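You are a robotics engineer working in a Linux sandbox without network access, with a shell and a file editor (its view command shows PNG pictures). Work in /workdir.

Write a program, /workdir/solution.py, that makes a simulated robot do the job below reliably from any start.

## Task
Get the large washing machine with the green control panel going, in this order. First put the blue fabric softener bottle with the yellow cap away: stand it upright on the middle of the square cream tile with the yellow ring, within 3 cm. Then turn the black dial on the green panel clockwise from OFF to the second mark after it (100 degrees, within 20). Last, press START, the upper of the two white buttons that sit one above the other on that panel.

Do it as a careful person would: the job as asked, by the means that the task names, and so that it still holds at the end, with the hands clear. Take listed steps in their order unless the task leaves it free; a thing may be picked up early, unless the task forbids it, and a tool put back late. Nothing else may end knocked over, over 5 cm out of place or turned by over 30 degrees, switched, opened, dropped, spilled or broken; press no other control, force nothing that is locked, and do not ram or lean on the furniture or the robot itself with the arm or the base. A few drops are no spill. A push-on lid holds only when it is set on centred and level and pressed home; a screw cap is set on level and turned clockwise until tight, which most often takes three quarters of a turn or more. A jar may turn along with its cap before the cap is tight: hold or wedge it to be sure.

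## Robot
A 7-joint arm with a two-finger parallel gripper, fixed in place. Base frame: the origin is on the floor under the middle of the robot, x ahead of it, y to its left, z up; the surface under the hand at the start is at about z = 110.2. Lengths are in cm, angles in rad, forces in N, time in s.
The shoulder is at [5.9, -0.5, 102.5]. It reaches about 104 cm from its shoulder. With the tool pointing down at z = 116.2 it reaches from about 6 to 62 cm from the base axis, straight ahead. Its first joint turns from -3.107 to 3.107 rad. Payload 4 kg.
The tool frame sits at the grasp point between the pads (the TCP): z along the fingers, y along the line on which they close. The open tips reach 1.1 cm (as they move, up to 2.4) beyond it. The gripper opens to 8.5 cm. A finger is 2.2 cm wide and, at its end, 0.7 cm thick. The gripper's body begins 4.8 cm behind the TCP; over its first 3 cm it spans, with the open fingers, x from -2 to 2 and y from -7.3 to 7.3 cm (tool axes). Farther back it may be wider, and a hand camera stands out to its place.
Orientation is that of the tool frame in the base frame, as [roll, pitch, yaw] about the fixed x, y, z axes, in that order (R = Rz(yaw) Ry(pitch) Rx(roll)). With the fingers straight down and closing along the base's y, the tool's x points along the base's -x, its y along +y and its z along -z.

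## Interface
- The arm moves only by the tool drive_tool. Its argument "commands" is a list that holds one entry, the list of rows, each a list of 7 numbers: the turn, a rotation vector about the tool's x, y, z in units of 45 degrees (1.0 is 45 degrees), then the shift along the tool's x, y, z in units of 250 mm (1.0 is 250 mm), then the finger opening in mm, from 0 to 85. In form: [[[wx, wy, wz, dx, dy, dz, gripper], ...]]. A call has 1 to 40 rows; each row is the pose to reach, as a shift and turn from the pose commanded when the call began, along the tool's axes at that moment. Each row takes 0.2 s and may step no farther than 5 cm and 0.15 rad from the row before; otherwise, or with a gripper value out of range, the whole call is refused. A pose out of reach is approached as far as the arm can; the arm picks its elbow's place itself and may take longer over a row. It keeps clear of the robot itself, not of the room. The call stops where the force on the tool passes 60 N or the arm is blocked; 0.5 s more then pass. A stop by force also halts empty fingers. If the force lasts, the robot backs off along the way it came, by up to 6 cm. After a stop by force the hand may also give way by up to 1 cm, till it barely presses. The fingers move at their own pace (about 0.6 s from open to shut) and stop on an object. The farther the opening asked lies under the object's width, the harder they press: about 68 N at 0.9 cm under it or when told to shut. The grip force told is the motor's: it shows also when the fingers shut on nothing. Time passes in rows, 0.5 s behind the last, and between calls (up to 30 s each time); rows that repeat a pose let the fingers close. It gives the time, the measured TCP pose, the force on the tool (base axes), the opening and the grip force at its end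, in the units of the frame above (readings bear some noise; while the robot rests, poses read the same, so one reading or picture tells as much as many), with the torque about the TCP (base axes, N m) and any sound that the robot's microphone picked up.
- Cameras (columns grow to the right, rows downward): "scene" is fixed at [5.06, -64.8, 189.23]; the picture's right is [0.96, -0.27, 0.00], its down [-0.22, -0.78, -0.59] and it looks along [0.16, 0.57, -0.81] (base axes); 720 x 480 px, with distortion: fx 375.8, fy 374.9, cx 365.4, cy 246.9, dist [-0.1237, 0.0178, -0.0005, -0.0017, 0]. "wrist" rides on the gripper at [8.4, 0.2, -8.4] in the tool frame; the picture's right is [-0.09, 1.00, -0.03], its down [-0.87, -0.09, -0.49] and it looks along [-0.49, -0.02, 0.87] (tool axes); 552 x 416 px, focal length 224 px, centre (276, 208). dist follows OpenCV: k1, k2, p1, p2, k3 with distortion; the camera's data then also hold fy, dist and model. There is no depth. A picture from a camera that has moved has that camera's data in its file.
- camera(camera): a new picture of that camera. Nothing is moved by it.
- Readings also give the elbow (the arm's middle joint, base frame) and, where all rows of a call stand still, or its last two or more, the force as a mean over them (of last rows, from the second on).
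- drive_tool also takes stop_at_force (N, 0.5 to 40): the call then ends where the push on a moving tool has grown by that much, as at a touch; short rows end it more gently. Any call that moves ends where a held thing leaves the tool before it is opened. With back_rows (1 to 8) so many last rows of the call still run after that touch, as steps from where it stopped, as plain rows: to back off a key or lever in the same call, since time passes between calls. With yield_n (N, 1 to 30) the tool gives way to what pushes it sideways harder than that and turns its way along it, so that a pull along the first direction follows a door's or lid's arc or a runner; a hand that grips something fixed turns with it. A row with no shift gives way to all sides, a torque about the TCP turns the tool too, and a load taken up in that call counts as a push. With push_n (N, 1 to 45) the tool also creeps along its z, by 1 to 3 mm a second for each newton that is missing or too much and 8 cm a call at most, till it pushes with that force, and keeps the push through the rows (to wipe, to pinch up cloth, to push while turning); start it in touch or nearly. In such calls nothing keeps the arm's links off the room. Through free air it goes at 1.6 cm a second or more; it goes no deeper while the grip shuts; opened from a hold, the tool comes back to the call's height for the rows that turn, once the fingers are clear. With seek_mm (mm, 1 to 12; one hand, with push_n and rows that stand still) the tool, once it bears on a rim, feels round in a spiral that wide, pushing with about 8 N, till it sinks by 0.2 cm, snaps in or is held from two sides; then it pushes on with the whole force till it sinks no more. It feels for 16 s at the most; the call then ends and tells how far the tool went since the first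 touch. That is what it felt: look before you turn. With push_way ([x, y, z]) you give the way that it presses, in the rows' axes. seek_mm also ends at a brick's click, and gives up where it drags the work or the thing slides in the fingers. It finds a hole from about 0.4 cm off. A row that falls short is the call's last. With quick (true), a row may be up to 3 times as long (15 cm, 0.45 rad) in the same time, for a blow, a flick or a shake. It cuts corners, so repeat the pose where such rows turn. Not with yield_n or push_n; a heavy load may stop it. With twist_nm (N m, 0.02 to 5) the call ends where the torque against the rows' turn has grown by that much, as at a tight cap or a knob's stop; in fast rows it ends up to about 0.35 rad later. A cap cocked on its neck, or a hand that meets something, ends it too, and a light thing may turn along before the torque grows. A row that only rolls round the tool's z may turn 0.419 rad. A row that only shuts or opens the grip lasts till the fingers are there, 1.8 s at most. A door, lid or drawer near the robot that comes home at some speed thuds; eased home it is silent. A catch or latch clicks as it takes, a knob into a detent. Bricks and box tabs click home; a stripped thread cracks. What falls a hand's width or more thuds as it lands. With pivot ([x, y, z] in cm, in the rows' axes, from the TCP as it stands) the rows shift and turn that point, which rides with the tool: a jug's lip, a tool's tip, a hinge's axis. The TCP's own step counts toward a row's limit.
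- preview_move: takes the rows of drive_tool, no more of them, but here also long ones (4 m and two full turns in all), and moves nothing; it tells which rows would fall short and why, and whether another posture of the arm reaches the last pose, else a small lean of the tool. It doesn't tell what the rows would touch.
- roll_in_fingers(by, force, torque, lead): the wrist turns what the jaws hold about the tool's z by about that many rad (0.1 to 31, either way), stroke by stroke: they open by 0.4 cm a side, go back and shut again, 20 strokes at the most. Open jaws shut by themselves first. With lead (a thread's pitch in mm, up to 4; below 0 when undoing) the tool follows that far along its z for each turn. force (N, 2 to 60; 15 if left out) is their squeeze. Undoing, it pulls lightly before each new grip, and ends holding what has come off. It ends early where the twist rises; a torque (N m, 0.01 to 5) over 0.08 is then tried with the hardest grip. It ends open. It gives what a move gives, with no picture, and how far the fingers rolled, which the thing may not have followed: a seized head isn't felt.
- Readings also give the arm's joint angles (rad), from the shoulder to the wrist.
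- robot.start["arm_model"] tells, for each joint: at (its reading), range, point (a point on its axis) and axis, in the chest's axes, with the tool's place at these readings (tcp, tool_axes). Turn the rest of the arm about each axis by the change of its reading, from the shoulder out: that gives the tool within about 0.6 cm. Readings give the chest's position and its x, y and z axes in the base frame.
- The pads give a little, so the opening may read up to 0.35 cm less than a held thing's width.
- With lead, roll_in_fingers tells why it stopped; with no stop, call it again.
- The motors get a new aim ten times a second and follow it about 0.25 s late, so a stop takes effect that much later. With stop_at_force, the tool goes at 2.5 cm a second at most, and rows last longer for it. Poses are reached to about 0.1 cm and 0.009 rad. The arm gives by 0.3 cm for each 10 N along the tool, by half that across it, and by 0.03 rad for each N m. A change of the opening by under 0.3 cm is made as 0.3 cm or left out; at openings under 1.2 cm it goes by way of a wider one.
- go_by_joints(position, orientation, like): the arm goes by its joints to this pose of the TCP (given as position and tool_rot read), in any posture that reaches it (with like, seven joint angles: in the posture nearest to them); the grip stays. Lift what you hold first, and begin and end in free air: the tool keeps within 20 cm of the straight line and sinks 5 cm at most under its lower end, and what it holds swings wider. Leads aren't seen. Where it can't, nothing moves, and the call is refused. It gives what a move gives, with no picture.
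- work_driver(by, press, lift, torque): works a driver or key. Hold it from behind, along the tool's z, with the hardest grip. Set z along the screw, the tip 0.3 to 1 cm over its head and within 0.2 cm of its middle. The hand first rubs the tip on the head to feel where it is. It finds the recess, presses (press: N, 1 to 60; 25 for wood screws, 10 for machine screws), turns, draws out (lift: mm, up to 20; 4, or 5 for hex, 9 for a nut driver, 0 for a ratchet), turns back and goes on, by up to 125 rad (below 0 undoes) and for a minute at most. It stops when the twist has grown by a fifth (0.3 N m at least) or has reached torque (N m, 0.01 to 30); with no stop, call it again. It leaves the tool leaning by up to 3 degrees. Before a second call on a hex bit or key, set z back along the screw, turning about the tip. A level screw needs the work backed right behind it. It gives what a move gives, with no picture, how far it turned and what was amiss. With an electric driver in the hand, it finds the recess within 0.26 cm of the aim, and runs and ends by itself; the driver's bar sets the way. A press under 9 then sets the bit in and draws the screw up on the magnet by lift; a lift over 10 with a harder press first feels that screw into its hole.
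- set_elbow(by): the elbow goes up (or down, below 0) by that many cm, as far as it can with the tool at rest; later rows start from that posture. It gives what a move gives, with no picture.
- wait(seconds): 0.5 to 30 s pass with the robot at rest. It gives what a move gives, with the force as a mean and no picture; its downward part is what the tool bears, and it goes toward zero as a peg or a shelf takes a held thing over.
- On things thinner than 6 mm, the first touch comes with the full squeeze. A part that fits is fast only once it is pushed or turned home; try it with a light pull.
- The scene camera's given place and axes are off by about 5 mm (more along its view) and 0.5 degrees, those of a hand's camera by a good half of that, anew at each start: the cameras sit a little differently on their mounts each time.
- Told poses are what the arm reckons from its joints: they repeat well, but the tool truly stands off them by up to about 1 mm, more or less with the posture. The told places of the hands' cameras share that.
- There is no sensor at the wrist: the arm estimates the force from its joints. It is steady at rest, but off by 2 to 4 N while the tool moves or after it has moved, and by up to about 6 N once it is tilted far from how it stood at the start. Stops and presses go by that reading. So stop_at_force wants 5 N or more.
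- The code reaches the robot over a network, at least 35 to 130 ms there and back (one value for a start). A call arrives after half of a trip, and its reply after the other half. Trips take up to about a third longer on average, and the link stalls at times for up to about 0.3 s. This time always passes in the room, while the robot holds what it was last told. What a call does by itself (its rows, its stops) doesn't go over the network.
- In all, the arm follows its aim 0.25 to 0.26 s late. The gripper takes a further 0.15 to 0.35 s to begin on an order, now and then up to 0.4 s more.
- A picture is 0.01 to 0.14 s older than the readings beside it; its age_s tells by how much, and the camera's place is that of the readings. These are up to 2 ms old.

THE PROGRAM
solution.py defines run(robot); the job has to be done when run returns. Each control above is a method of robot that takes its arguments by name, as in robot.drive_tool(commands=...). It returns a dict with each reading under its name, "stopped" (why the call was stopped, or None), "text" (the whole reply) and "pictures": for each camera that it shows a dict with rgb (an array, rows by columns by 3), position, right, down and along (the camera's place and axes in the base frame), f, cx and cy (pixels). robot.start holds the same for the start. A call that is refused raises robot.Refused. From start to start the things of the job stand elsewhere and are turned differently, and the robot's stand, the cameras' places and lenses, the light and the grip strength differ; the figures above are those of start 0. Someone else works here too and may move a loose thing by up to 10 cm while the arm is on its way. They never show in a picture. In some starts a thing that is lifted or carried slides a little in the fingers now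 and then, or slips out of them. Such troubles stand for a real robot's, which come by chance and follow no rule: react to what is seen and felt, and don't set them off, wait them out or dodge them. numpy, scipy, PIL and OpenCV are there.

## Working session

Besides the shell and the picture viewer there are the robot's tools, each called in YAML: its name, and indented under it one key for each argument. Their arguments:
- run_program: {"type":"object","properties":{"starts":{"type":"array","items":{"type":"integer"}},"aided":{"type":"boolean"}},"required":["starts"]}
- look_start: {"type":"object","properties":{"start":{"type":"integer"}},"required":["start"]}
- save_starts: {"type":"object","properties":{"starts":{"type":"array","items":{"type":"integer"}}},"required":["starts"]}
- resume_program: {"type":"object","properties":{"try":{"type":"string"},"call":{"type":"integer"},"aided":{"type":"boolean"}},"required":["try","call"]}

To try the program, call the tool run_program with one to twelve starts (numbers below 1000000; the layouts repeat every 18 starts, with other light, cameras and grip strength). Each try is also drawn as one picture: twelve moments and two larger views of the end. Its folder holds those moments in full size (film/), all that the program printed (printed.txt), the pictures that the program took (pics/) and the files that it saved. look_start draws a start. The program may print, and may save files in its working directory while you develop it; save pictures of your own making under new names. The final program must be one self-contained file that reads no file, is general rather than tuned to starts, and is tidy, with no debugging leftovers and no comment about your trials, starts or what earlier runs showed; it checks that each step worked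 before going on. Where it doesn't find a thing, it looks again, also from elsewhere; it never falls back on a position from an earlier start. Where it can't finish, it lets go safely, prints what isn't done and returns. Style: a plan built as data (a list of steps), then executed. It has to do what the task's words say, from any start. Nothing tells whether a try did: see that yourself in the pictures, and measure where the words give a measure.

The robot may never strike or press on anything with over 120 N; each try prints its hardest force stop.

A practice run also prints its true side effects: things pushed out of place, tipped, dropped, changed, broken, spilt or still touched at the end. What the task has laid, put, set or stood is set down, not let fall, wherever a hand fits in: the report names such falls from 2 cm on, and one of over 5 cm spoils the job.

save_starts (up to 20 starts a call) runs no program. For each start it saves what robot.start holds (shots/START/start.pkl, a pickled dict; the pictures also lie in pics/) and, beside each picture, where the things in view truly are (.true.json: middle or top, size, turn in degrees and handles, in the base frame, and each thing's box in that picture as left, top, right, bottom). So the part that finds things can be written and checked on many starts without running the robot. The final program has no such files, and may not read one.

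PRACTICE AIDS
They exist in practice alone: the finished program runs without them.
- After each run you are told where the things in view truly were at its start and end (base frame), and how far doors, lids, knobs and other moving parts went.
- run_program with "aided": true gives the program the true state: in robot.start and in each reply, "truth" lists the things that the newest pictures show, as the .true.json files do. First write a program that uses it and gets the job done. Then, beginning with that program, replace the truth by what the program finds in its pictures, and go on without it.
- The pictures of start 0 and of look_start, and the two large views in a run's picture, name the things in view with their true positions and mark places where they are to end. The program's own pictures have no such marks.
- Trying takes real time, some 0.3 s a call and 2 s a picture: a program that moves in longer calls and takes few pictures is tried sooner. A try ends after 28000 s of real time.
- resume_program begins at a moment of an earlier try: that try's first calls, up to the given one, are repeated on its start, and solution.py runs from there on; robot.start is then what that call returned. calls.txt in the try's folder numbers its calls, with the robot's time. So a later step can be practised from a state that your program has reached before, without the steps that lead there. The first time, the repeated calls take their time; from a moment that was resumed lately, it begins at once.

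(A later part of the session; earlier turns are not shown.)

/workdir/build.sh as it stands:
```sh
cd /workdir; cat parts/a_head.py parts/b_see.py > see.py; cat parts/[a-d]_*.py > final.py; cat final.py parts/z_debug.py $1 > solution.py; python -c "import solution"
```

```bash
cd /workdir && sh build.sh && wc -l final.py solution.py && cat parts/a_head.py parts/b_see.py
```

```text
  902 final.py
  944 solution.py
 1846 total
"""Put the softener bottle on the tile, set the washer's dial and press START.

Lengths are in cm, angles in rad and forces in N, all in the base frame.
"""
from collections import namedtuple

import cv2
import numpy as np
from scipy.ndimage import map_coordinates
from scipy.optimize import least_squares
from scipy.spatial.transform import Rotation

DEG = np.pi / 180
UP = np.array([0.0, 0.0, 1.0])

# A round thing is the hull of coaxial rims, each (place along the axis, radius). It stands out
# in one colour channel by about `contrast`, compared `band` inside and outside its outline.
# The sizes are nominal: every fit finds the scale along with the place.
Shape = namedtuple("Shape", "rims channel contrast band")
CAP = Shape(((-1.8, 2.45), (1.5, 2.45), (1.8, 2.2)), "yellow", 0.25, 0.6)
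RING = Shape(((0.0, 3.8),), "yellow", 0.15, 0.7)
DIAL = Shape(((0.0, 2.8), (0.3, 2.8), (2.2, 2.25)), "dark", 0.3, 0.4)
BUTTON = Shape(((0.0, 1.0),), "white", 0.25, 0.25)

DECK_GUESS = 110.2           # where the search for the washer's top begins
CAP_HEIGHT = 24.9            # middle of the cap over the bottle's foot
BOTTLE_HALF_WIDTH = 5.6
TILE_HEIGHT = 0.9
TILE_HALF_DIAGONAL = 7.8
RING_HOLE = 1.9              # inner radius of the yellow ring
PANEL_FOOT = 1.7             # lower edge of the green face over the washer's top
PANEL_LEAN = 20 * DEG        # where the search for the panel's slope begins
BUTTON_HEIGHT = 0.65
OFF_MARK = -125 * DEG        # clockwise from the top of the dial
MARK_SPACING = 50 * DEG
MARKS_TO_TURN = 2

OPEN = 8.5
SHUT_TIP = 2.35              # how far the shut fingers reach beyond the TCP
GRIP_DROP = 1.3              # the pads take the cap this far under its middle
CARRY_LIFT = 2.6             # clears the tile; a slipping bottle lands with its cap still in hand
SLIDE_LIMIT = 0.9            # a bottle that slides farther in the fingers is grasped anew
PLACE_TOLERANCE = 2.0


class Trouble(Exception):
    """A step did not work."""


def unit(vector):
    return vector / np.linalg.norm(vector, axis=-1, keepdims=True)


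def level(heading):
    return np.array([np.cos(heading), np.sin(heading), 0.0])


def heading_of(vector):
    return np.arctan2(vector[1], vector[0])


def apart(a, b):
    """Distance of two points as seen from above."""
    return np.linalg.norm((a - b)[..., :2], axis=-1)


def grid(origin, axis_a, steps_a, axis_b, steps_b):
    return origin + steps_a[:, None, None] * axis_a + steps_b[None, :, None] * axis_b


def level_grid(middle, reach, step):
    steps = np.arange(-reach, reach + step / 2, step)
    return grid(middle, level(0), steps, level(np.pi / 2), steps)


# ------------------------------------------------------------------------------------ seeing

class View:
    """One picture with its camera's geometry and white-balanced colour channels."""

    def __init__(self, camera, picture):
        self.camera = camera
        self.origin = np.array(picture["position"], float)
        self.axes = np.column_stack([picture[key] for key in ("right", "down", "along")])
        self.focal = np.array([picture["f"], picture.get("fy", picture["f"])])
        self.centre = np.array([picture["cx"], picture["cy"]])
        self.distortion = np.array(picture.get("dist", np.zeros(5)), float)
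        rgb = cv2.GaussianBlur(np.asarray(picture["rgb"], np.float32), (0, 0), 0.6)
        light = rgb.mean(axis=2)
        bright = rgb[light >= np.median(light)] + 1
        cast = np.median(bright / bright.mean(axis=1, keepdims=True), axis=0)
        red, green, blue = np.moveaxis(rgb / cast, 2, 0)
        self.channels = {
            "yellow": np.maximum(np.minimum(red, 1.4 * green) - blue, 0) / (red + blue + 20),
            "blue": (blue - red) / (red + blue + 20),
            "green": (green - (red + blue) / 2) / (green + 20),
            "dark": -np.log(light + 10),
            "white": np.log((red + blue) / 2 + 10),
        }

    def sample(self, channel, points):
        """The channel where these points appear; NaN outside the picture."""
        local = (points - self.origin) @ self.axes
        depth = np.maximum(local[..., 2], 1e-3)
        x, y = local[..., 0] / depth, local[..., 1] / depth
        k1, k2, p1, p2, k3 = self.distortion
        r2 = np.minimum(x * x + y * y, 4.0)
        gain = 1 + r2 * (k1 + r2 * (k2 + r2 * k3))
        column = self.focal[0] * (x * gain + 2 * p1 * x * y + p2 * (r2 + 2 * x * x))
        row = self.focal[1] * (y * gain + 2 * p2 * x * y + p1 * (r2 + 2 * y * y))
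        values = map_coordinates(self.channels[channel],
                                 [row + self.centre[1], column + self.centre[0]],
                                 order=1, cval=np.nan)
        return np.where(r2 < 4.0, values, np.nan)

    def across(self, points):
        """Two directions at right angles to the line of sight to each point."""
        sight = unit(points - self.origin)
        right = unit(np.cross(self.axes[:, 1], sight))
        return right, np.cross(sight, right)


def outline(view, shape, axis, centres, count):
    """Points of the shape's silhouette at each centre, and the outward direction at each."""
    right, down = view.across(centres[..., None, :])
    angles = (np.arange(count)[:, None] + 0.5) * 2 * np.pi / count
    outward = np.cos(angles) * right + np.sin(angles) * down
    along = (outward @ axis)[..., None]
    places, radii = np.array(shape.rims).T
    rim = np.argmax(along * places + np.sqrt(np.maximum(1 - along ** 2, 0)) * radii, axis=-1)
    offsets = places[rim, None] * axis + radii[rim, None] * unit(outward - along * axis + 1e-9)
    return centres[..., None, :] + offsets, outward


def match(view, shape, axis, centres):
    """How much of the shape's outline shows at each centre, from -1 to 1."""
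    points, outward = outline(view, shape, axis, centres, 20)
    step = (view.sample(shape.channel, points - shape.band * outward)
            - view.sample(shape.channel, points + shape.band * outward))
    return np.tanh(np.nan_to_num(step) / shape.contrast).mean(axis=-1)


class Thing:
    """A round thing, with the planes of sight that graze it in the views that showed it."""

    def __init__(self, shape, centre, axis=UP, spread=(3.0, 3.0, 0.8)):
        self.shape = shape
        self.centre = np.array(centre, float)
        self.axis = axis
        self.spread = spread
        self.scale = 1.0
        self.sightings = []

    def spot(self, view, reach):
        """Where the centre appears to this view, within `reach` of its place, or None."""
        steps = np.arange(-reach, reach, self.shape.band / 3)
        right, down = view.across(self.centre)
        centres = grid(self.centre, right, steps, down, steps).reshape(-1, 3)
        scores = match(view, self.shape, self.axis, centres)
        if scores.max() < 0.45:
            return None
        near = np.linalg.norm(centres - centres[scores.argmax()], axis=1) < self.shape.band
        return centres[near & (scores > 0.95 * scores.max())].mean(axis=0)

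    def sight(self, view, reach=2.5):
        """Traces the outline near where it is expected; tells whether it was there."""
        centre = self.spot(view, reach)
        if centre is None:
            return False
        points, outward = outline(view, self.shape, self.axis, centre, 48)
        offsets = np.linspace(-1.5, 1.5, 61) * self.shape.band
        profiles = view.sample(self.shape.channel,
                               points[:, None] + offsets[:, None] * outward[:, None])
        falls = np.nan_to_num(profiles[:, :-12] - profiles[:, 12:])
        weights = np.maximum(falls - 0.7 * falls.max(axis=1, keepdims=True), 0) + 1e-9
        edges = points + outward * (weights @ offsets[6:-6] / weights.sum(axis=1))[:, None]
        clear = falls.max(axis=1) > 0.25 * self.shape.contrast
        if clear.sum() < 20:
            return False
        rays = unit(edges - view.origin)
        normals = unit(outward - rays * np.sum(outward * rays, axis=1, keepdims=True))
        self.sightings.append((view, normals[clear]))
        return True

    def gaps(self, centre, scale, mounts):
        """Pixels by which the shape at this place misses each traced outline."""
        places, radii = scale * np.array(self.shape.rims).T
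        for view, normals in self.sightings:
            shift, turn = mounts[view.camera] @ view.axes.T
            normals = normals + np.cross(turn, normals)
            sight = centre - view.origin - shift
            along = (normals @ self.axis)[:, None]
            extent = (along * places + np.sqrt(np.maximum(1 - along ** 2, 0)) * radii).max(axis=1)
            yield (normals @ sight + extent) * view.focal[0] / np.linalg.norm(sight)


def fit(*things):
    """Finds the things' places and sizes together with how the cameras sit on their mounts."""
    mount_spread = np.array([[0.3, 0.3 * DEG], [0.6, 0.5 * DEG]])[:, :, None]
    thing_spread = np.array([[*thing.spread, 0.03] for thing in things])
    guesses = np.array([[*thing.centre, 1.0] for thing in things])

    def unpack(x):
        mounts = dict(zip(("wrist", "scene"), x[:12].reshape(2, 2, 3) * mount_spread))
        return mounts, guesses + x[12:].reshape(-1, 4) * thing_spread

    def misfit(x):
        mounts, values = unpack(x)
        gaps = np.concatenate([gap for thing, value in zip(things, values)
                               for gap in thing.gaps(value[:3], value[3], mounts)])
        return np.concatenate([0.6 * gaps / (1 + gaps ** 2) ** 0.25, x])

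    solution = least_squares(misfit, np.zeros(12 + 4 * len(things)), ftol=1e-4, max_nfev=40)
    for thing, value in zip(things, unpack(solution.x)[1]):
        thing.centre, thing.scale = value[:3], value[3]


def find_cap(view, middle, reach):
    """The yellow cap on an upright blue bottle, near the level of `middle`, or None."""
    centres = level_grid(middle, reach, 0.5).reshape(-1, 3)
    centres = centres[view.sample("yellow", centres) > 0.25]
    if not len(centres):
        return None
    shoulder = np.array([2.5 * level(angle) - depth * UP
                         for angle in np.arange(8) * np.pi / 4 for depth in (6, 8)])
    below = centres[:, None] + shoulder
    blue = (view.sample("blue", below) > 0.25).mean(axis=1)
    hidden = (view.sample("yellow", below) > 0.25).mean(axis=1)
    points, outward = outline(view, CAP, UP, centres, 20)
    touches_blue = (view.sample("blue", points + outward) > 0.25).any(axis=1)
    filled = (view.sample("yellow", points - 1.5 * outward) > 0.2).mean(axis=1)
    scores = match(view, CAP, UP, centres) * (blue + hidden) * filled * touches_blue
    cap = Thing(CAP, centres[scores.argmax()])
    return cap if scores.max() > 0.55 and cap.sight(view, 1.0) else None


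def find_ring(view, middle, reach, cap=None):
    """The middle of the tile's ring near `middle`, and the share of the ring that shows.

    What the bottle or the fingers cover counts neither for nor against a place.
    """
    step = 0.25
    points = level_grid(middle, reach + 5, step)
    yellow = view.sample("yellow", points)
    dark = view.sample("dark", points)
    covered = (np.isnan(yellow) | (dark > -np.log(32))).astype(np.uint8)
    blue = cv2.morphologyEx((view.sample("blue", points) > 0.25).astype(np.uint8),
                            cv2.MORPH_CLOSE, np.ones((15, 15), np.uint8))
    for contour in cv2.findContours(blue, cv2.RETR_EXTERNAL, cv2.CHAIN_APPROX_SIMPLE)[0]:
        cv2.fillConvexPoly(covered, cv2.convexHull(contour), 1)
    if cap is not None:
        rays = unit(points - view.origin)
        covered[np.linalg.norm(np.cross(rays, cap - view.origin), axis=-1) < 5] = 1
    painted = np.clip((np.nan_to_num(yellow) - 0.15) / 0.1, 0, 1) * (1 - covered)
    plain = 1.0 - covered - painted
    radius = apart(level_grid(np.zeros(3), 5.5, step), np.zeros(3))
    outer = RING.rims[0][1]
    ring = ((radius > RING_HOLE) & (radius < outer)).astype(np.float32)
    beside = (abs(radius - outer - 0.9) < 0.6) | (abs(radius - RING_HOLE + 0.6) < 0.3)
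    scores = (cv2.filter2D(painted, -1, ring - 1.5 * beside.astype(np.float32))
              - 0.3 * cv2.filter2D(plain.astype(np.float32), -1, ring)) / ring.sum()
    best = np.unravel_index(scores.argmax(), scores.shape)
    return points[best], scores[best]


def find_panel(view, foot):
    """The green face's lower edge: its point nearest to `foot`, and the heading square to it."""
    step = 0.5
    points = level_grid(foot, 120, step)
    dark = view.sample("dark", points)
    green = np.clip(np.nan_to_num(view.sample("green", points)) / 0.08, 0.2, 1)
    middle = (len(points) - 1) / 2
    found = []
    for heading in np.arange(-100, 100, 0.5) * DEG:
        c, s = np.cos(heading), np.sin(heading)
        # Rows run from 55 to 115 cm ahead, columns from 60 cm right to 60 cm left.
        warp = np.array([[c, s, middle + (55 * s - 60 * c) / step],
                         [-s, c, middle + (55 * c + 60 * s) / step]])
        shade, tint = (cv2.warpAffine(plan, warp, (240, 120),
                                      flags=cv2.INTER_LINEAR | cv2.WARP_INVERSE_MAP)
                       for plan in (dark, green))
        edge = np.tanh(np.nan_to_num(shade[:-8] - shade[2:-6]) / 0.6)
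        lengths = (edge * tint[8:]).sum(axis=1) * step
        found.append((lengths.max(), heading, 55 + (lengths.argmax() + 1) * step))
    length, heading, distance = max(found)
    return (foot + distance * level(heading), heading) if length > 8 else None


def face_axes(normal):
    """Rightward and upward on a face, for someone who stands before it."""
    right = unit(np.cross(UP, normal))
    return right, np.cross(normal, right)


def find_controls(view, edge, heading):
    """The dial and the upper and lower of the stacked buttons on the panel, or None."""
    normal = np.sin(PANEL_LEAN) * UP - np.cos(PANEL_LEAN) * level(heading)
    right, upward = face_axes(normal)
    step = 0.2
    face = grid(edge, right, np.arange(-60, 60, step), upward, np.arange(1, 14, step))
    coarse = face[::2, ::2].reshape(-1, 3)
    scores = match(view, DIAL, normal, coarse)
    spread = (0.8, 0.8, 0.8)
    dial = Thing(DIAL, coarse[scores.argmax()], normal, spread)
    tops = face + BUTTON_HEIGHT * normal
    single = match(view, BUTTON, normal, tops)
    loose = cv2.dilate(single, np.ones((5, 1), np.uint8))
    heights = np.arange(face.shape[1]) * step
    stacked = abs(heights[:, None] - heights - 6.5) < 3
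    pairs = np.minimum(single[:, :, None], loose[:, None, :]) * stacked
    column, upper, lower = np.unravel_index(pairs.argmax(), pairs.shape)
    controls = [dial] + [Thing(BUTTON, tops[column, row], normal, spread)
                         for row in (upper, lower)]
    return controls if all([control.sight(view, 1.0) for control in controls]) else None


def fit_controls(dial, start, lower):
    """Fits the three controls and squares their axes to the plane through their feet."""
    fit(dial, start, lower)
    normal = unit(np.cross(start.centre - lower.centre,
                           dial.centre + BUTTON_HEIGHT * dial.axis - start.centre))
    if len(lower.sightings) >= 3 and abs(normal @ dial.axis) > np.cos(8 * DEG):
        dial.axis = start.axis = lower.axis = normal * np.sign(normal @ dial.axis)


def read_pointer(view, dial):
    """The dial's turn from OFF by the faint stripe on its face, or None if that isn't clear."""
    centre = dial.spot(view, 1.5)
    if centre is None:
        return None
    face = centre + DIAL.rims[-1][0] * dial.scale * dial.axis
    right, upward = face_axes(dial.axis)
    turns = np.arange(-54, 306, 3) * DEG
    ridges = []
    for angle in turns + OFF_MARK:
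        along = np.sin(angle) * right + np.cos(angle) * upward
        strip = grid(face, along, np.arange(0.4, 1.8, 0.1),
                     np.cross(dial.axis, along), np.arange(-4, 5) * 0.1)
        shade = view.sample("dark", strip).mean(axis=0)
        ridges.append((np.minimum(shade[:3], shade[6:]) - shade[3:6]).max())
    ridges = np.nan_to_num(ridges)
    turn = turns[ridges.argmax()]
    rival = ridges[abs(turns - turn) > 30 * DEG].max()
    return turn if ridges.max() > max(2 * rival, 0.015) else None


def display_changed(before, after, button):
    """Whether the panel beside the button differs between two views from the same pose."""
    right, upward = face_axes(button.axis)
    patch = grid(button.centre, right, np.arange(-14, 14, 0.1), upward, np.arange(-3.5, 3.5, 0.1))
    old, new = (np.nan_to_num(view.sample("dark", patch)) for view in (before, after))
    new -= np.median(new - old)
    jitter = np.ones((3, 3), np.uint8)
    change = np.maximum(new - cv2.dilate(old, jitter), cv2.erode(old, jitter) - new)
    return cv2.blur(np.maximum(change, 0), (3, 3)).max() > 0.22
```

```bash
cd /workdir && cat parts/c_move.py parts/d_job.py; cat parts/z_debug.py; cat build.sh lg.sh
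```

```text
# ------------------------------------------------------------------------------------ moving

def hand(heading, pitch, roll=0.0):
    """Tool axes: fingers along the heading, pitched down, camera on top, then rolled clockwise."""
    fingers = np.cos(pitch) * level(heading) - np.sin(pitch) * UP
    back = np.sin(pitch) * level(heading) + np.cos(pitch) * UP
    axes = np.column_stack([back, np.cross(fingers, back), fingers])
    return axes @ Rotation.from_rotvec(roll * UP).as_matrix()


class Arm:
    """The robot's controls in terms of poses in the base frame."""

    def __init__(self, robot):
        self.robot = robot
        self.reading = robot.start
        self.opening = OPEN
        model = robot.start["arm_model"]
        joints = np.array(model["point"])
        self.shoulder = np.array(robot.start["chest position"]) + [*joints[0, :2], joints[1, 2]]
        self.upper_arm = np.linalg.norm(joints[3] - joints[1])
        self.forearm = np.linalg.norm(joints[5] - joints[3])
        self.hand_length = np.linalg.norm(model["tcp"] - joints[5])

    @property
    def position(self):
        return np.array(self.reading["position"])

    @property
    def axes(self):
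        return Rotation.from_euler("xyz", self.reading["tool_rot"]).as_matrix()

    @property
    def width(self):
        return self.reading["width"]

    def heard(self, sound):
        return sound in str(self.reading.get("heard"))

    def heading_to(self, point):
        return heading_of(point - self.shoulder)

    def wrist(self, position, axes):
        return position - self.hand_length * axes[:, 2]

    def slack(self, position, axes):
        """How much reach is left at this pose."""
        stretch = np.linalg.norm(self.wrist(position, axes) - self.shoulder)
        return self.upper_arm + self.forearm - stretch

    def look(self, camera="wrist"):
        return View(camera, self.robot.camera(camera=camera)["pictures"][camera])

    def wait(self, seconds):
        self.reading = self.robot.wait(seconds=seconds)

    def drive(self, shift, turn, step=3.5, **options):
        """Shifts and turns the tool in its own axes; tells whether it got through unstopped."""
        count = int(max(np.linalg.norm(shift) / step, np.linalg.norm(turn) / 0.12)) + 1
        count = min(count, 40)
        whole = np.concatenate([turn / (45 * DEG), shift / 25])
        rows = [[*map(float, whole * row / count), 10 * float(self.opening)]
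                for row in range(1, count + 1)]
        self.reading = self.robot.drive_tool(commands=[rows], **options)
        return not self.reading["stopped"]

    def shift(self, by, step=3.5, **options):
        return self.drive(by @ self.axes, np.zeros(3), step, **options)

    def roll(self, by, **options):
        return self.drive(np.zeros(3), by * UP, **options)

    def grip(self, opening):
        self.opening = opening
        self.drive(np.zeros(3), np.zeros(3))

    def press(self, direction, force):
        """Creeps on from nearly in touch until the tool pushes with this force."""
        rows = [[0.0] * 6 + [10 * float(self.opening)]] * 5
        self.reading = self.robot.drive_tool(commands=[rows], push_n=force,
                                             push_way=(direction @ self.axes).tolist())

    def head_for(self, position, axes, step=3.5, **options):
        """Goes straight towards a pose; tells whether the tool got there."""
        turn = Rotation.from_matrix(self.axes.T @ axes).as_rotvec()
        self.drive((position - self.position) @ self.axes, turn, step, **options)
        return (np.linalg.norm(position - self.position) < 1.2
                and Rotation.from_matrix(self.axes.T @ axes).magnitude() < 4 * DEG)

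    def move(self, position, axes, step=3.5):
        if not self.head_for(position, axes, step):
            if self.reading["stopped"] or not self.head_for(position, axes, step):
                raise Trouble(f"the arm fell short of a pose ({self.reading['stopped']})")

    def raise_elbow(self, position, heading, pitch):
        """Takes a pose straight out from the shoulder, with the elbow up and the wrist centred."""
        axes = hand(heading, pitch)
        wrist = self.wrist(position, axes) - self.shoulder
        span, upper, fore = np.linalg.norm(wrist), self.upper_arm, self.forearm
        bend = np.arccos(np.clip((span ** 2 - upper ** 2 - fore ** 2) / (2 * upper * fore), -1, 1))
        lean = (np.arctan2(wrist @ level(heading), wrist[2])
                - np.arctan2(fore * np.sin(bend), upper + fore * np.cos(bend)))
        like = np.array([heading, lean, 0, bend, 0, np.pi / 2 + pitch - lean - bend, 0])
        if abs(like - self.reading["joint angles"])[2::2].max() > 0.35:
            try:
                self.reading = self.robot.go_by_joints(
                    position=position.tolist(), like=like.tolist(),
                    orientation=Rotation.from_matrix(axes).as_euler("xyz").tolist())
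            except self.robot.Refused:
                pass
        self.move(position, axes)


# ----------------------------------------------------------------------------------- the job

class Job:
    """The steps of the job, and what has been seen and done so far."""

    def __init__(self, robot):
        self.arm = Arm(robot)
        self.deck = DECK_GUESS       # height of the washer's top
        self.cap = None              # middle of the bottle's cap
        self.cap_level = np.inf      # its height as seen in the hand, with the bottle on the top
        self.tile = None             # middle of the tile's face
        self.scene_error = np.zeros(3)
        self.controls = None         # dial, START and the button under it
        self.marks_passed = 0

    def over_deck(self, point, height):
        return np.array([point[0], point[1], self.deck + height])

    # The lookout: the hand high enough to pass over the bottle.

    def raise_hand(self):
        """Brings the hand up near the robot, fingers forward and camera on top."""
        arm = self.arm
        arm.shift(8 * UP)
        side = -np.sign(arm.reading["joint angles"][6])
        for reach, height, pitch, roll in ((36, 30, 60, 110), (38, 43, 32, 0)):
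            position = arm.shoulder + reach * level(0) + height * UP
            arm.head_for(position, hand(0, pitch * DEG, side * roll * DEG))
        arm.raise_elbow(position, 0.0, pitch * DEG)

    def look_out(self, target):
        """A wrist view from high up towards a point."""
        arm = self.arm
        heading = arm.heading_to(target)
        wrist = arm.shoulder + 20 * level(heading) + 61 * UP
        dip = np.arctan2(wrist[2] - 6 - target[2], apart(target, arm.shoulder) - 43)
        axes = hand(heading, np.clip(dip - 25 * DEG, 20 * DEG, 38 * DEG))
        arm.move(wrist + arm.hand_length * axes[:, 2], axes)
        return arm.look()

    def lookouts(self, hint, height):
        """Where to look for a thing: at the hint if there is one, then all round."""
        around = [self.over_deck(self.arm.shoulder + 65 * level(heading * DEG), height)
                  for heading in (0, -30, -60, -30, 0, 30, 60)]
        if hint is None:
            return around
        aside = 12 * level(self.arm.heading_to(hint) + np.pi / 2)
        return [hint, hint - aside, hint + aside] + around

    def rise(self):
        """Lifts the hand above the bottle's top."""
        arm = self.arm
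        missing = self.deck + CAP_HEIGHT + 8 - arm.position[2]
        if missing > 0.5:
            arm.head_for(arm.position + missing * UP, arm.axes)

    # The bottle.

    def locate_bottle(self):
        arm = self.arm
        middle = self.over_deck(arm.shoulder, CAP_HEIGHT)
        hint = find_cap(arm.look("scene"), middle, 95)
        for target in self.lookouts(hint.centre if hint else self.cap, CAP_HEIGHT):
            cap = find_cap(self.look_out(target), middle, 95)
            if cap:
                cap.sight(arm.look("scene"), 4.0)
                fit(cap)
                self.cap = cap.centre
                return
        raise Trouble("no upright bottle in sight")

    def locate_tile(self):
        arm = self.arm
        middle = self.over_deck(arm.shoulder, TILE_HEIGHT)
        hint, share = find_ring(arm.look("scene"), middle, 95, self.cap)
        for target in self.lookouts(hint if share > 0.3 else self.cap, TILE_HEIGHT):
            view = self.look_out(target)
            centre, share = find_ring(view, middle, 95, self.cap)
            ring = Thing(RING, centre)
            if share > 0.55 and ring.sight(view, 1.0):
                scene = arm.look("scene")
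                ring.sight(scene, 4.0)
                fit(ring)
                self.tile = ring.centre
                self.deck = (self.tile[2] - TILE_HEIGHT + self.cap[2] - CAP_HEIGHT) / 2
                centre, share = find_ring(scene, self.tile, 3, self.cap)
                if share > 0.4 and apart(centre, self.tile) < 3.5:
                    self.scene_error = centre - self.tile
                return
        raise Trouble("no tile in sight")

    def follow_tile(self, view, cap):
        """Notes where the tile is now, if this view shows that it has moved."""
        centre, share = find_ring(view, self.tile, 14, cap)
        if view.camera == "scene":
            centre = centre - self.scene_error
        if share > 0.2 and apart(centre, self.tile) > 1.5:
            self.tile = centre

    def see_cap(self, view, expected, reach, height_spread=0.8):
        cap = find_cap(view, expected, reach)
        if not cap:
            return None
        cap.spread = (3.0, 3.0, height_spread)
        fit(cap)
        return cap.centre

    def carrying_pitch(self):
        """The steepest hand that reaches the cap both where it is and over the tile."""
        arm = self.arm
        ends = [self.over_deck(point, CAP_HEIGHT + CARRY_LIFT) for point in (self.cap, self.tile)]
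        for pitch in np.arange(28, 4, -2) * DEG:
            if min(arm.slack(end, hand(arm.heading_to(end), pitch)) for end in ends) > 4:
                break
        return pitch

    def grasp_bottle(self):
        """Shuts the fingers on the cap, following the bottle if it is moved meanwhile."""
        arm = self.arm
        for _ in range(5):
            heading, pitch = arm.heading_to(self.cap), self.carrying_pitch()
            axes = hand(heading, pitch)
            arm.move(self.cap - 9 * level(heading) + 6 * UP, axes)
            seen = self.see_cap(arm.look(), self.cap, 16)
            if seen is None:
                self.locate_bottle()
                continue
            moved, self.cap = apart(seen, self.cap), seen
            if moved > 1.5:
                continue
            arm.move(self.cap - 0.4 * level(heading) - GRIP_DROP * UP, axes, step=1.5)
            seen = self.see_cap(arm.look(), self.cap, 3)
            if seen is not None and apart(seen, self.cap) < 1.5:
                arm.grip(0.0)
                if self.holds_cap():
                    return pitch
            self.let_go()
        raise Trouble("the bottle could not be grasped")

    def holds_cap(self):
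        return abs(self.arm.width - 2 * CAP.rims[0][1]) < 1.0

    def cap_in_hand(self, view):
        """How high the held cap's middle is over the TCP; minus infinity if it is gone."""
        arm = self.arm
        if self.holds_cap():
            for height in (GRIP_DROP, -GRIP_DROP):
                seen = self.see_cap(view, arm.position + height * UP, 3, height_spread=3.0)
                if seen is not None:
                    return seen[2] - arm.position[2]
        return -np.inf

    def carry_bottle(self, pitch, taken):
        """Takes the held bottle slowly over the tile, stopping whenever the load changes."""
        arm = self.arm
        source = arm.position
        arm.shift(CARRY_LIFT * UP, step=0.6)
        for _ in range(30):
            view = arm.look()
            slid = max(taken - self.cap_in_hand(view), 0)
            if slid > SLIDE_LIMIT:
                break
            self.follow_tile(arm.look("scene"), arm.position)
            self.follow_tile(view, arm.position)
            way = apart(self.tile, arm.position)
            if way < 0.5:
                return
            goal = arm.position + (self.tile - arm.position) / np.ceil(way / 8)
            goal[2] = source[2] + CARRY_LIFT + slid
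            arm.head_for(goal, hand(arm.heading_to(goal), pitch), step=0.5, stop_at_force=7)
        self.leave_tile_edge(source, min(slid, CARRY_LIFT))

    def leave_tile_edge(self, source, lift):
        """Takes the bottle back if it is partly over the tile, where it would topple once free."""
        arm = self.arm
        way = apart(self.tile, arm.position)
        back = min(TILE_HALF_DIAGONAL + BOTTLE_HALF_WIDTH + 1 - way, apart(source, arm.position))
        if self.holds_cap() and way > PLACE_TOLERANCE and back > 0.5:
            arm.shift(lift * UP, step=0.6)
            arm.shift(back * level(heading_of(source - arm.position)), step=0.5)

    def set_down(self):
        """Lowers the held bottle until something bears it."""
        if self.holds_cap():
            self.arm.shift(-(CARRY_LIFT + 2) * UP, step=0.2, stop_at_force=9)

    def let_go(self):
        """Lets the bottle settle between loose fingers, then draws them back and up."""
        arm = self.arm
        if self.holds_cap():
            arm.grip(arm.width + 0.8)
        if arm.opening < OPEN:
            arm.grip(OPEN)
        arm.shift((6 + GRIP_DROP) * UP - 9 * level(heading_of(arm.axes[:, 2])), step=1.5)

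    def put_bottle_on_tile(self):
        """Grasps, carries and sets down until the bottle stands raised on the tile's middle."""
        arm = self.arm
        for _ in range(8):
            pitch = self.grasp_bottle()
            taken = self.cap_in_hand(arm.look())
            if np.isinf(taken):
                raise Trouble("the cap does not show between the fingers")
            self.cap_level = min(self.cap_level, arm.position[2] + taken)
            self.carry_bottle(pitch, taken)
            self.set_down()
            held = self.cap_in_hand(arm.look())
            raised = arm.position[2] + held - self.cap_level > TILE_HEIGHT / 2
            self.cap = self.over_deck(arm.position, CAP_HEIGHT + raised * TILE_HEIGHT)
            self.let_go()
            self.review_bottle()
            if taken - held < SLIDE_LIMIT and apart(self.cap, self.tile) < PLACE_TOLERANCE:
                if raised:
                    return
                self.locate_tile()
        raise Trouble("the bottle is not on the middle of the tile")

    def review_bottle(self):
        """Sees where the bottle that was let go stands, and where the tile lies now."""
        arm = self.arm
        view = arm.look()
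        seen = self.see_cap(view, self.cap, 16)
        if seen is None:
            self.locate_bottle()
            view = arm.look()
        else:
            self.cap = seen
        self.follow_tile(arm.look("scene"), self.cap)
        self.follow_tile(view, self.cap)

    # The panel.

    def facing_panel(self, yaw=0.0, roll=0.0):
        normal = self.controls[0].axis
        return hand(heading_of(-normal) + yaw, np.arcsin(normal[2]), roll)

    def bottle_clearance(self, position, axes):
        """How far the line of arm and hand passes from the bottle's side, seen from above."""
        arm = self.arm
        wrist = arm.wrist(position, axes)
        line = np.vstack([np.linspace(arm.shoulder, wrist, 30), np.linspace(wrist, position, 15)])
        return apart(line, self.cap).min() - BOTTLE_HALF_WIDTH

    def sight_controls(self, position, axes):
        """Looks at the panel from this pose and improves what is known of its controls."""
        if self.bottle_clearance(position, axes) < 6:
            raise Trouble("the bottle stands in the way to the panel")
        self.arm.move(position, axes)
        view = self.arm.look()
        seen = [unit(view.origin - control.centre) @ control.axis > np.cos(50 * DEG)
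                and control.sight(view) for control in self.controls]
        fit_controls(*self.controls)
        return seen

    def locate_panel(self):
        arm = self.arm
        self.rise()
        foot = self.over_deck(arm.shoulder, PANEL_FOOT)
        panel = find_panel(arm.look(), foot) or find_panel(arm.look("scene"), foot)
        for target in self.lookouts(None, 10):
            panel = panel or find_panel(self.look_out(target), foot)
        if not panel:
            raise Trouble("no green panel in sight")
        for swing in (0, 10 * DEG, -10 * DEG):
            edge, heading = panel
            reach = apart(edge, foot) - 32
            position = self.over_deck(foot + reach * level(heading + swing), CAP_HEIGHT + 9)
            arm.move(position, hand(heading + swing, 25 * DEG))
            arm.raise_elbow(position, heading + swing, 25 * DEG)
            view = arm.look()
            panel = find_panel(view, foot) or panel
            self.controls = find_controls(view, *panel)
            if self.controls:
                break
        else:
            raise Trouble("the dial and the buttons are not in sight")
        dial, start, _ = self.controls
        for roll in (0, -30 * DEG, 30 * DEG):
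            between = 0.6 * dial.centre + 0.4 * start.centre
            self.sight_controls(between + 25 * dial.axis, self.facing_panel(roll=roll))
        if min(len(control.sightings) for control in self.controls) < 2:
            raise Trouble("the controls were not seen again from nearer")

    def turn_dial(self):
        """Turns the dial to the click of its second mark, in more strokes if the fingers slip."""
        arm = self.arm
        dial = self.controls[0]
        goal = MARKS_TO_TURN * MARK_SPACING
        for roll in (goal / 2, -goal / 2):
            pose = dial.centre + 10 * dial.axis, self.facing_panel(roll=roll)
            if not self.sight_controls(*pose)[0]:
                raise Trouble("the dial is not where it was seen")
        missing = goal - self.marks_passed * MARK_SPACING
        for _ in range(4):
            arm.move(dial.centre + 3.5 * dial.axis, self.facing_panel(roll=-missing / 2))
            self.grip_dial()
            self.stroke_dial(missing)
            arm.grip(OPEN)
            arm.shift(4 * dial.axis, step=1.0)
            arm.move(dial.centre + 8 * dial.axis, self.facing_panel(roll=goal / 2))
            pointer = read_pointer(arm.look(), dial)
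            if self.marks_passed == MARKS_TO_TURN or pointer is None:
                pointer = self.marks_passed * MARK_SPACING
            missing = goal - pointer
            if abs(missing) < 10 * DEG:
                return
        raise Trouble("the dial did not reach its second mark")

    def grip_dial(self):
        """Feels for the panel with the open fingertips, then shuts them just clear of it."""
        arm = self.arm
        dial = self.controls[0]
        for force in (7, 12):
            depth = (arm.position - dial.centre) @ dial.axis
            inward = -(depth + 1.2) * dial.axis
            if depth > 1.9 and arm.shift(inward, step=0.25, stop_at_force=force):
                raise Trouble("the fingers did not meet the panel")
        arm.shift(1.35 * dial.axis, step=0.5)
        diameter = 2 * DIAL.rims[0][1] * dial.scale
        arm.grip(diameter - 1.0)
        if not arm.opening + 0.25 < arm.width < diameter + 1.0:
            raise Trouble("the dial is not between the fingers")

    def stroke_dial(self, turn):
        """Rolls the gripped dial, counting its clicks, to the last mark or a little past `turn`."""
        arm = self.arm
        count = int(abs(turn) / (11 * DEG)) + 1
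        since_click = MARK_SPACING / 4
        for by in [turn / count] * count + [np.sign(turn) * 4 * DEG] * 2:
            free = arm.roll(by)
            since_click += abs(by)
            if arm.heard("click") and since_click > MARK_SPACING / 2:
                self.marks_passed += int(np.sign(by))
                since_click = 0.0
            if not free or self.marks_passed == MARKS_TO_TURN:
                return

    def pressing_yaw(self):
        """The least sideways slant of the hand at which the arm passes the bottle well."""
        start = self.controls[1]
        options = []
        for yaw in np.arange(-40, 41, 5) * DEG:
            axes = self.facing_panel(yaw)
            position = start.centre - SHUT_TIP * axes[:, 2]
            if self.arm.slack(position, axes) > 1.5:
                options.append((min(self.bottle_clearance(position, axes), 13), -abs(yaw), yaw))
        if not options:
            raise Trouble("START is out of reach")
        return max(options)[2]

    def is_running(self):
        """A running machine counts down on its display."""
        arm = self.arm
        arm.wait(0.5)
        first = arm.look()
        for _ in range(2):
            arm.wait(1.1)
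            if display_changed(first, arm.look(), self.controls[1]):
                return True
        return False

    def press_start(self):
        """Presses START, and again harder only if the machine is idle: a second press pauses it."""
        arm = self.arm
        dial, start, _ = self.controls
        arm.move(dial.centre + 14 * dial.axis, self.facing_panel())
        arm.grip(0.0)
        yaw = self.pressing_yaw()
        axes = self.facing_panel(yaw)
        fingers = axes[:, 2]
        seen = [self.sight_controls(start.centre - away * fingers, axes)[1] for away in (14, 9)]
        if not any(seen):
            raise Trouble("START is not where it was seen")
        # A slanted hand meets the button with one edge of its fingertips.
        edge = SHUT_TIP * fingers + np.clip(2 * yaw, -0.5, 0.5) * axes[:, 1]
        for force in (22, 34, 45):
            for away in (3.0, 0.9):
                arm.move(start.centre + away * start.axis - edge, axes, step=1.5)
            arm.press(-start.axis, force)
            arm.shift(2.5 * start.axis, step=1.5)
            arm.move(start.centre - 16 * fingers, axes)
            if self.is_running():
                return
        raise Trouble("the machine did not start")

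    def stand_clear(self):
        """After a step that failed: puts down what is held and backs the open hand away."""
        arm = self.arm
        if self.controls is None and arm.opening == 0:
            self.set_down()
            self.let_go()
        elif self.controls is not None:
            dial = self.controls[0]
            if arm.opening > 0:
                arm.grip(OPEN)
            arm.shift(-max(12 - (arm.position - dial.centre) @ dial.axis, 0) * arm.axes[:, 2])


Step = namedtuple("Step", "what action attempts")
PLAN = [
    Step("raise the hand", Job.raise_hand, 1),
    Step("find the bottle", Job.locate_bottle, 2),
    Step("find the tile", Job.locate_tile, 2),
    Step("stand the bottle on the tile", Job.put_bottle_on_tile, 2),
    Step("find the dial and START", Job.locate_panel, 2),
    Step("turn the dial to the second mark", Job.turn_dial, 2),
    Step("press START", Job.press_start, 1),
]


def attempt(job, step):
    """Runs a step, which checks its own result; tells whether it worked."""
    faults = (Trouble, job.arm.robot.Refused)
    try:
        step.action(job)
        return True
    except faults as fault:
        print(f"{step.what}: {fault}")
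    try:
        job.stand_clear()
    except faults as fault:
        print(f"standing clear: {fault}")
    return False


def run(robot):
    job = Job(robot)
    for index, step in enumerate(PLAN):
        if not any(attempt(job, step) for _ in range(step.attempts)):
            print("Not done:", "; ".join(rest.what for rest in PLAN[index:]))
            return
    print("Done: the bottle is on the tile, the dial is set and the machine is running.")


# ---- development only
_run = run
def run(robot):
    import sys, pickle, traceback
    np.set_printoptions(precision=2, suppress=True, linewidth=250)
    log = open('log.txt', 'w'); n = [0]
    def L(*a): print(*a, file=log, flush=True)
    def fmt(v):
        if isinstance(v, Thing): return f'T{v.centre} s{v.scale:.3f} n{len(v.sightings)}'
        if isinstance(v, (list, tuple)): return '(' + ', '.join(map(fmt, v)) + ')'
        if isinstance(v, (float, np.floating)): return f'{v:.3f}'
        return str(v)
    class R:
        start = robot.start; Refused = robot.Refused
        def __getattr__(s, name):
            def call(**kw):
                who = '<'.join(f.name for f in traceback.extract_stack()[::-1][1:9] if f.name not in ('w', 'drive', 'attempt', 'run', '<genexpr>', '<module>', '<listcomp>'))
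                n[0] += 1
                try: r = getattr(robot, name)(**kw)
                except robot.Refused as e: L(n[0], name, who, 'REFUSED', e); raise
                if name == 'camera': L(n[0], 'cam', kw['camera'], who)
                else: L(n[0], name[:5], who[:40], 't', r['clock'], r['position'], 'F', r['ft_force'], 'w', r['width'], r['finger_force'], 'q', np.round(r['joint angles'], 2), r.get('heard', ''), (r['stopped'] or '')[:70], '|'.join(l for l in r['text'].split('\n') if ':' not in l[:45] or l.startswith('row'))[:200])
                return r
            return call
    if 'arm_model' not in robot.start: R.start = dict(robot.start, arm_model=_MODEL)
    def wrap(f, name):
        def w(*a, **k):
            v = f(*a, **k); j = a[0]
            L('    ', name, '->', fmt(v), *([fmt(a), a[0].axis] if name == 'fit_controls' else []), *(['cap', j.cap, 'tile', j.tile, 'deck', fmt(j.deck), j.scene_error] if name.startswith(('locate', 'put_')) else []))
            return v
        return w
    g = _run.__globals__
    for name in ('find_cap', 'find_ring', 'find_panel', 'find_controls', 'fit_controls', 'read_pointer', 'display_changed', 'find_fallen', 'find_dish'):
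        if name in g: g[name] = wrap(g[name], name)
    for name in ('see_cap', 'cap_in_hand', 'pressing_yaw', 'carrying_pitch'):
        setattr(Job, name, wrap(getattr(Job, name), name))
    PLAN[:] = [s._replace(action=wrap(s.action, s.action.__name__)) for s in PLAN]
    if '_hook' in g: g['_hook'](L)
    _run(R())
_MODEL = {'at': [-0.17157, 0.00209, 0.00279, 1.59453, 0.00017, 1.5495, -2.96758], 'range': [[-3.05433, 3.05433], [-2.19911, 2.19911], [-3.05433, 3.05433], [0.03491, 2.53073], [-3.05433, 3.05433], [-2.04204, 2.04204], [-3.05433, 3.05433]], 'point': [[6.01, 0.0, -12.84], [5.92, -0.53, 0.0], [5.85, -1.17, 21.04], [6.01, -0.55, 42.08], [26.64, -3.53, 41.53], [37.07, -5.35, 41.26], [37.0, -5.32, 24.51]], 'axis': [[0.0001, 0.0, 1.0], [0.1707, 0.9853, 0.0], [-0.0021, 0.0004, -1.0], [0.1734, 0.9849, 0.0], [-0.9845, 0.1733, 0.026], [0.1734, 0.9849, -0.0002], [0.0047, -0.0006, 1.0]], 'slides': [False, False, False, False, False, False, False], 'tcp': [36.93, -5.32, 10.31], 'tool_axes': [[-1.0, 0.0002, 0.0047], [0.0002, 1.0, 0.0006], [-0.0047, 0.0006, -1.0]]}
cd /workdir; cat parts/a_head.py parts/b_see.py > see.py; cat parts/[a-d]_*.py > final.py; cat final.py parts/z_debug.py $1 > solution.py; python -c "import solution"
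grep -vE "find_cap|see_cap| cam " $1/log.txt | sed -E 's/ q \[[^]]*\]//; s/<put_[a-z_]*//; s/drive //; s/the force on the tool.*//' | cut -c1-170
```

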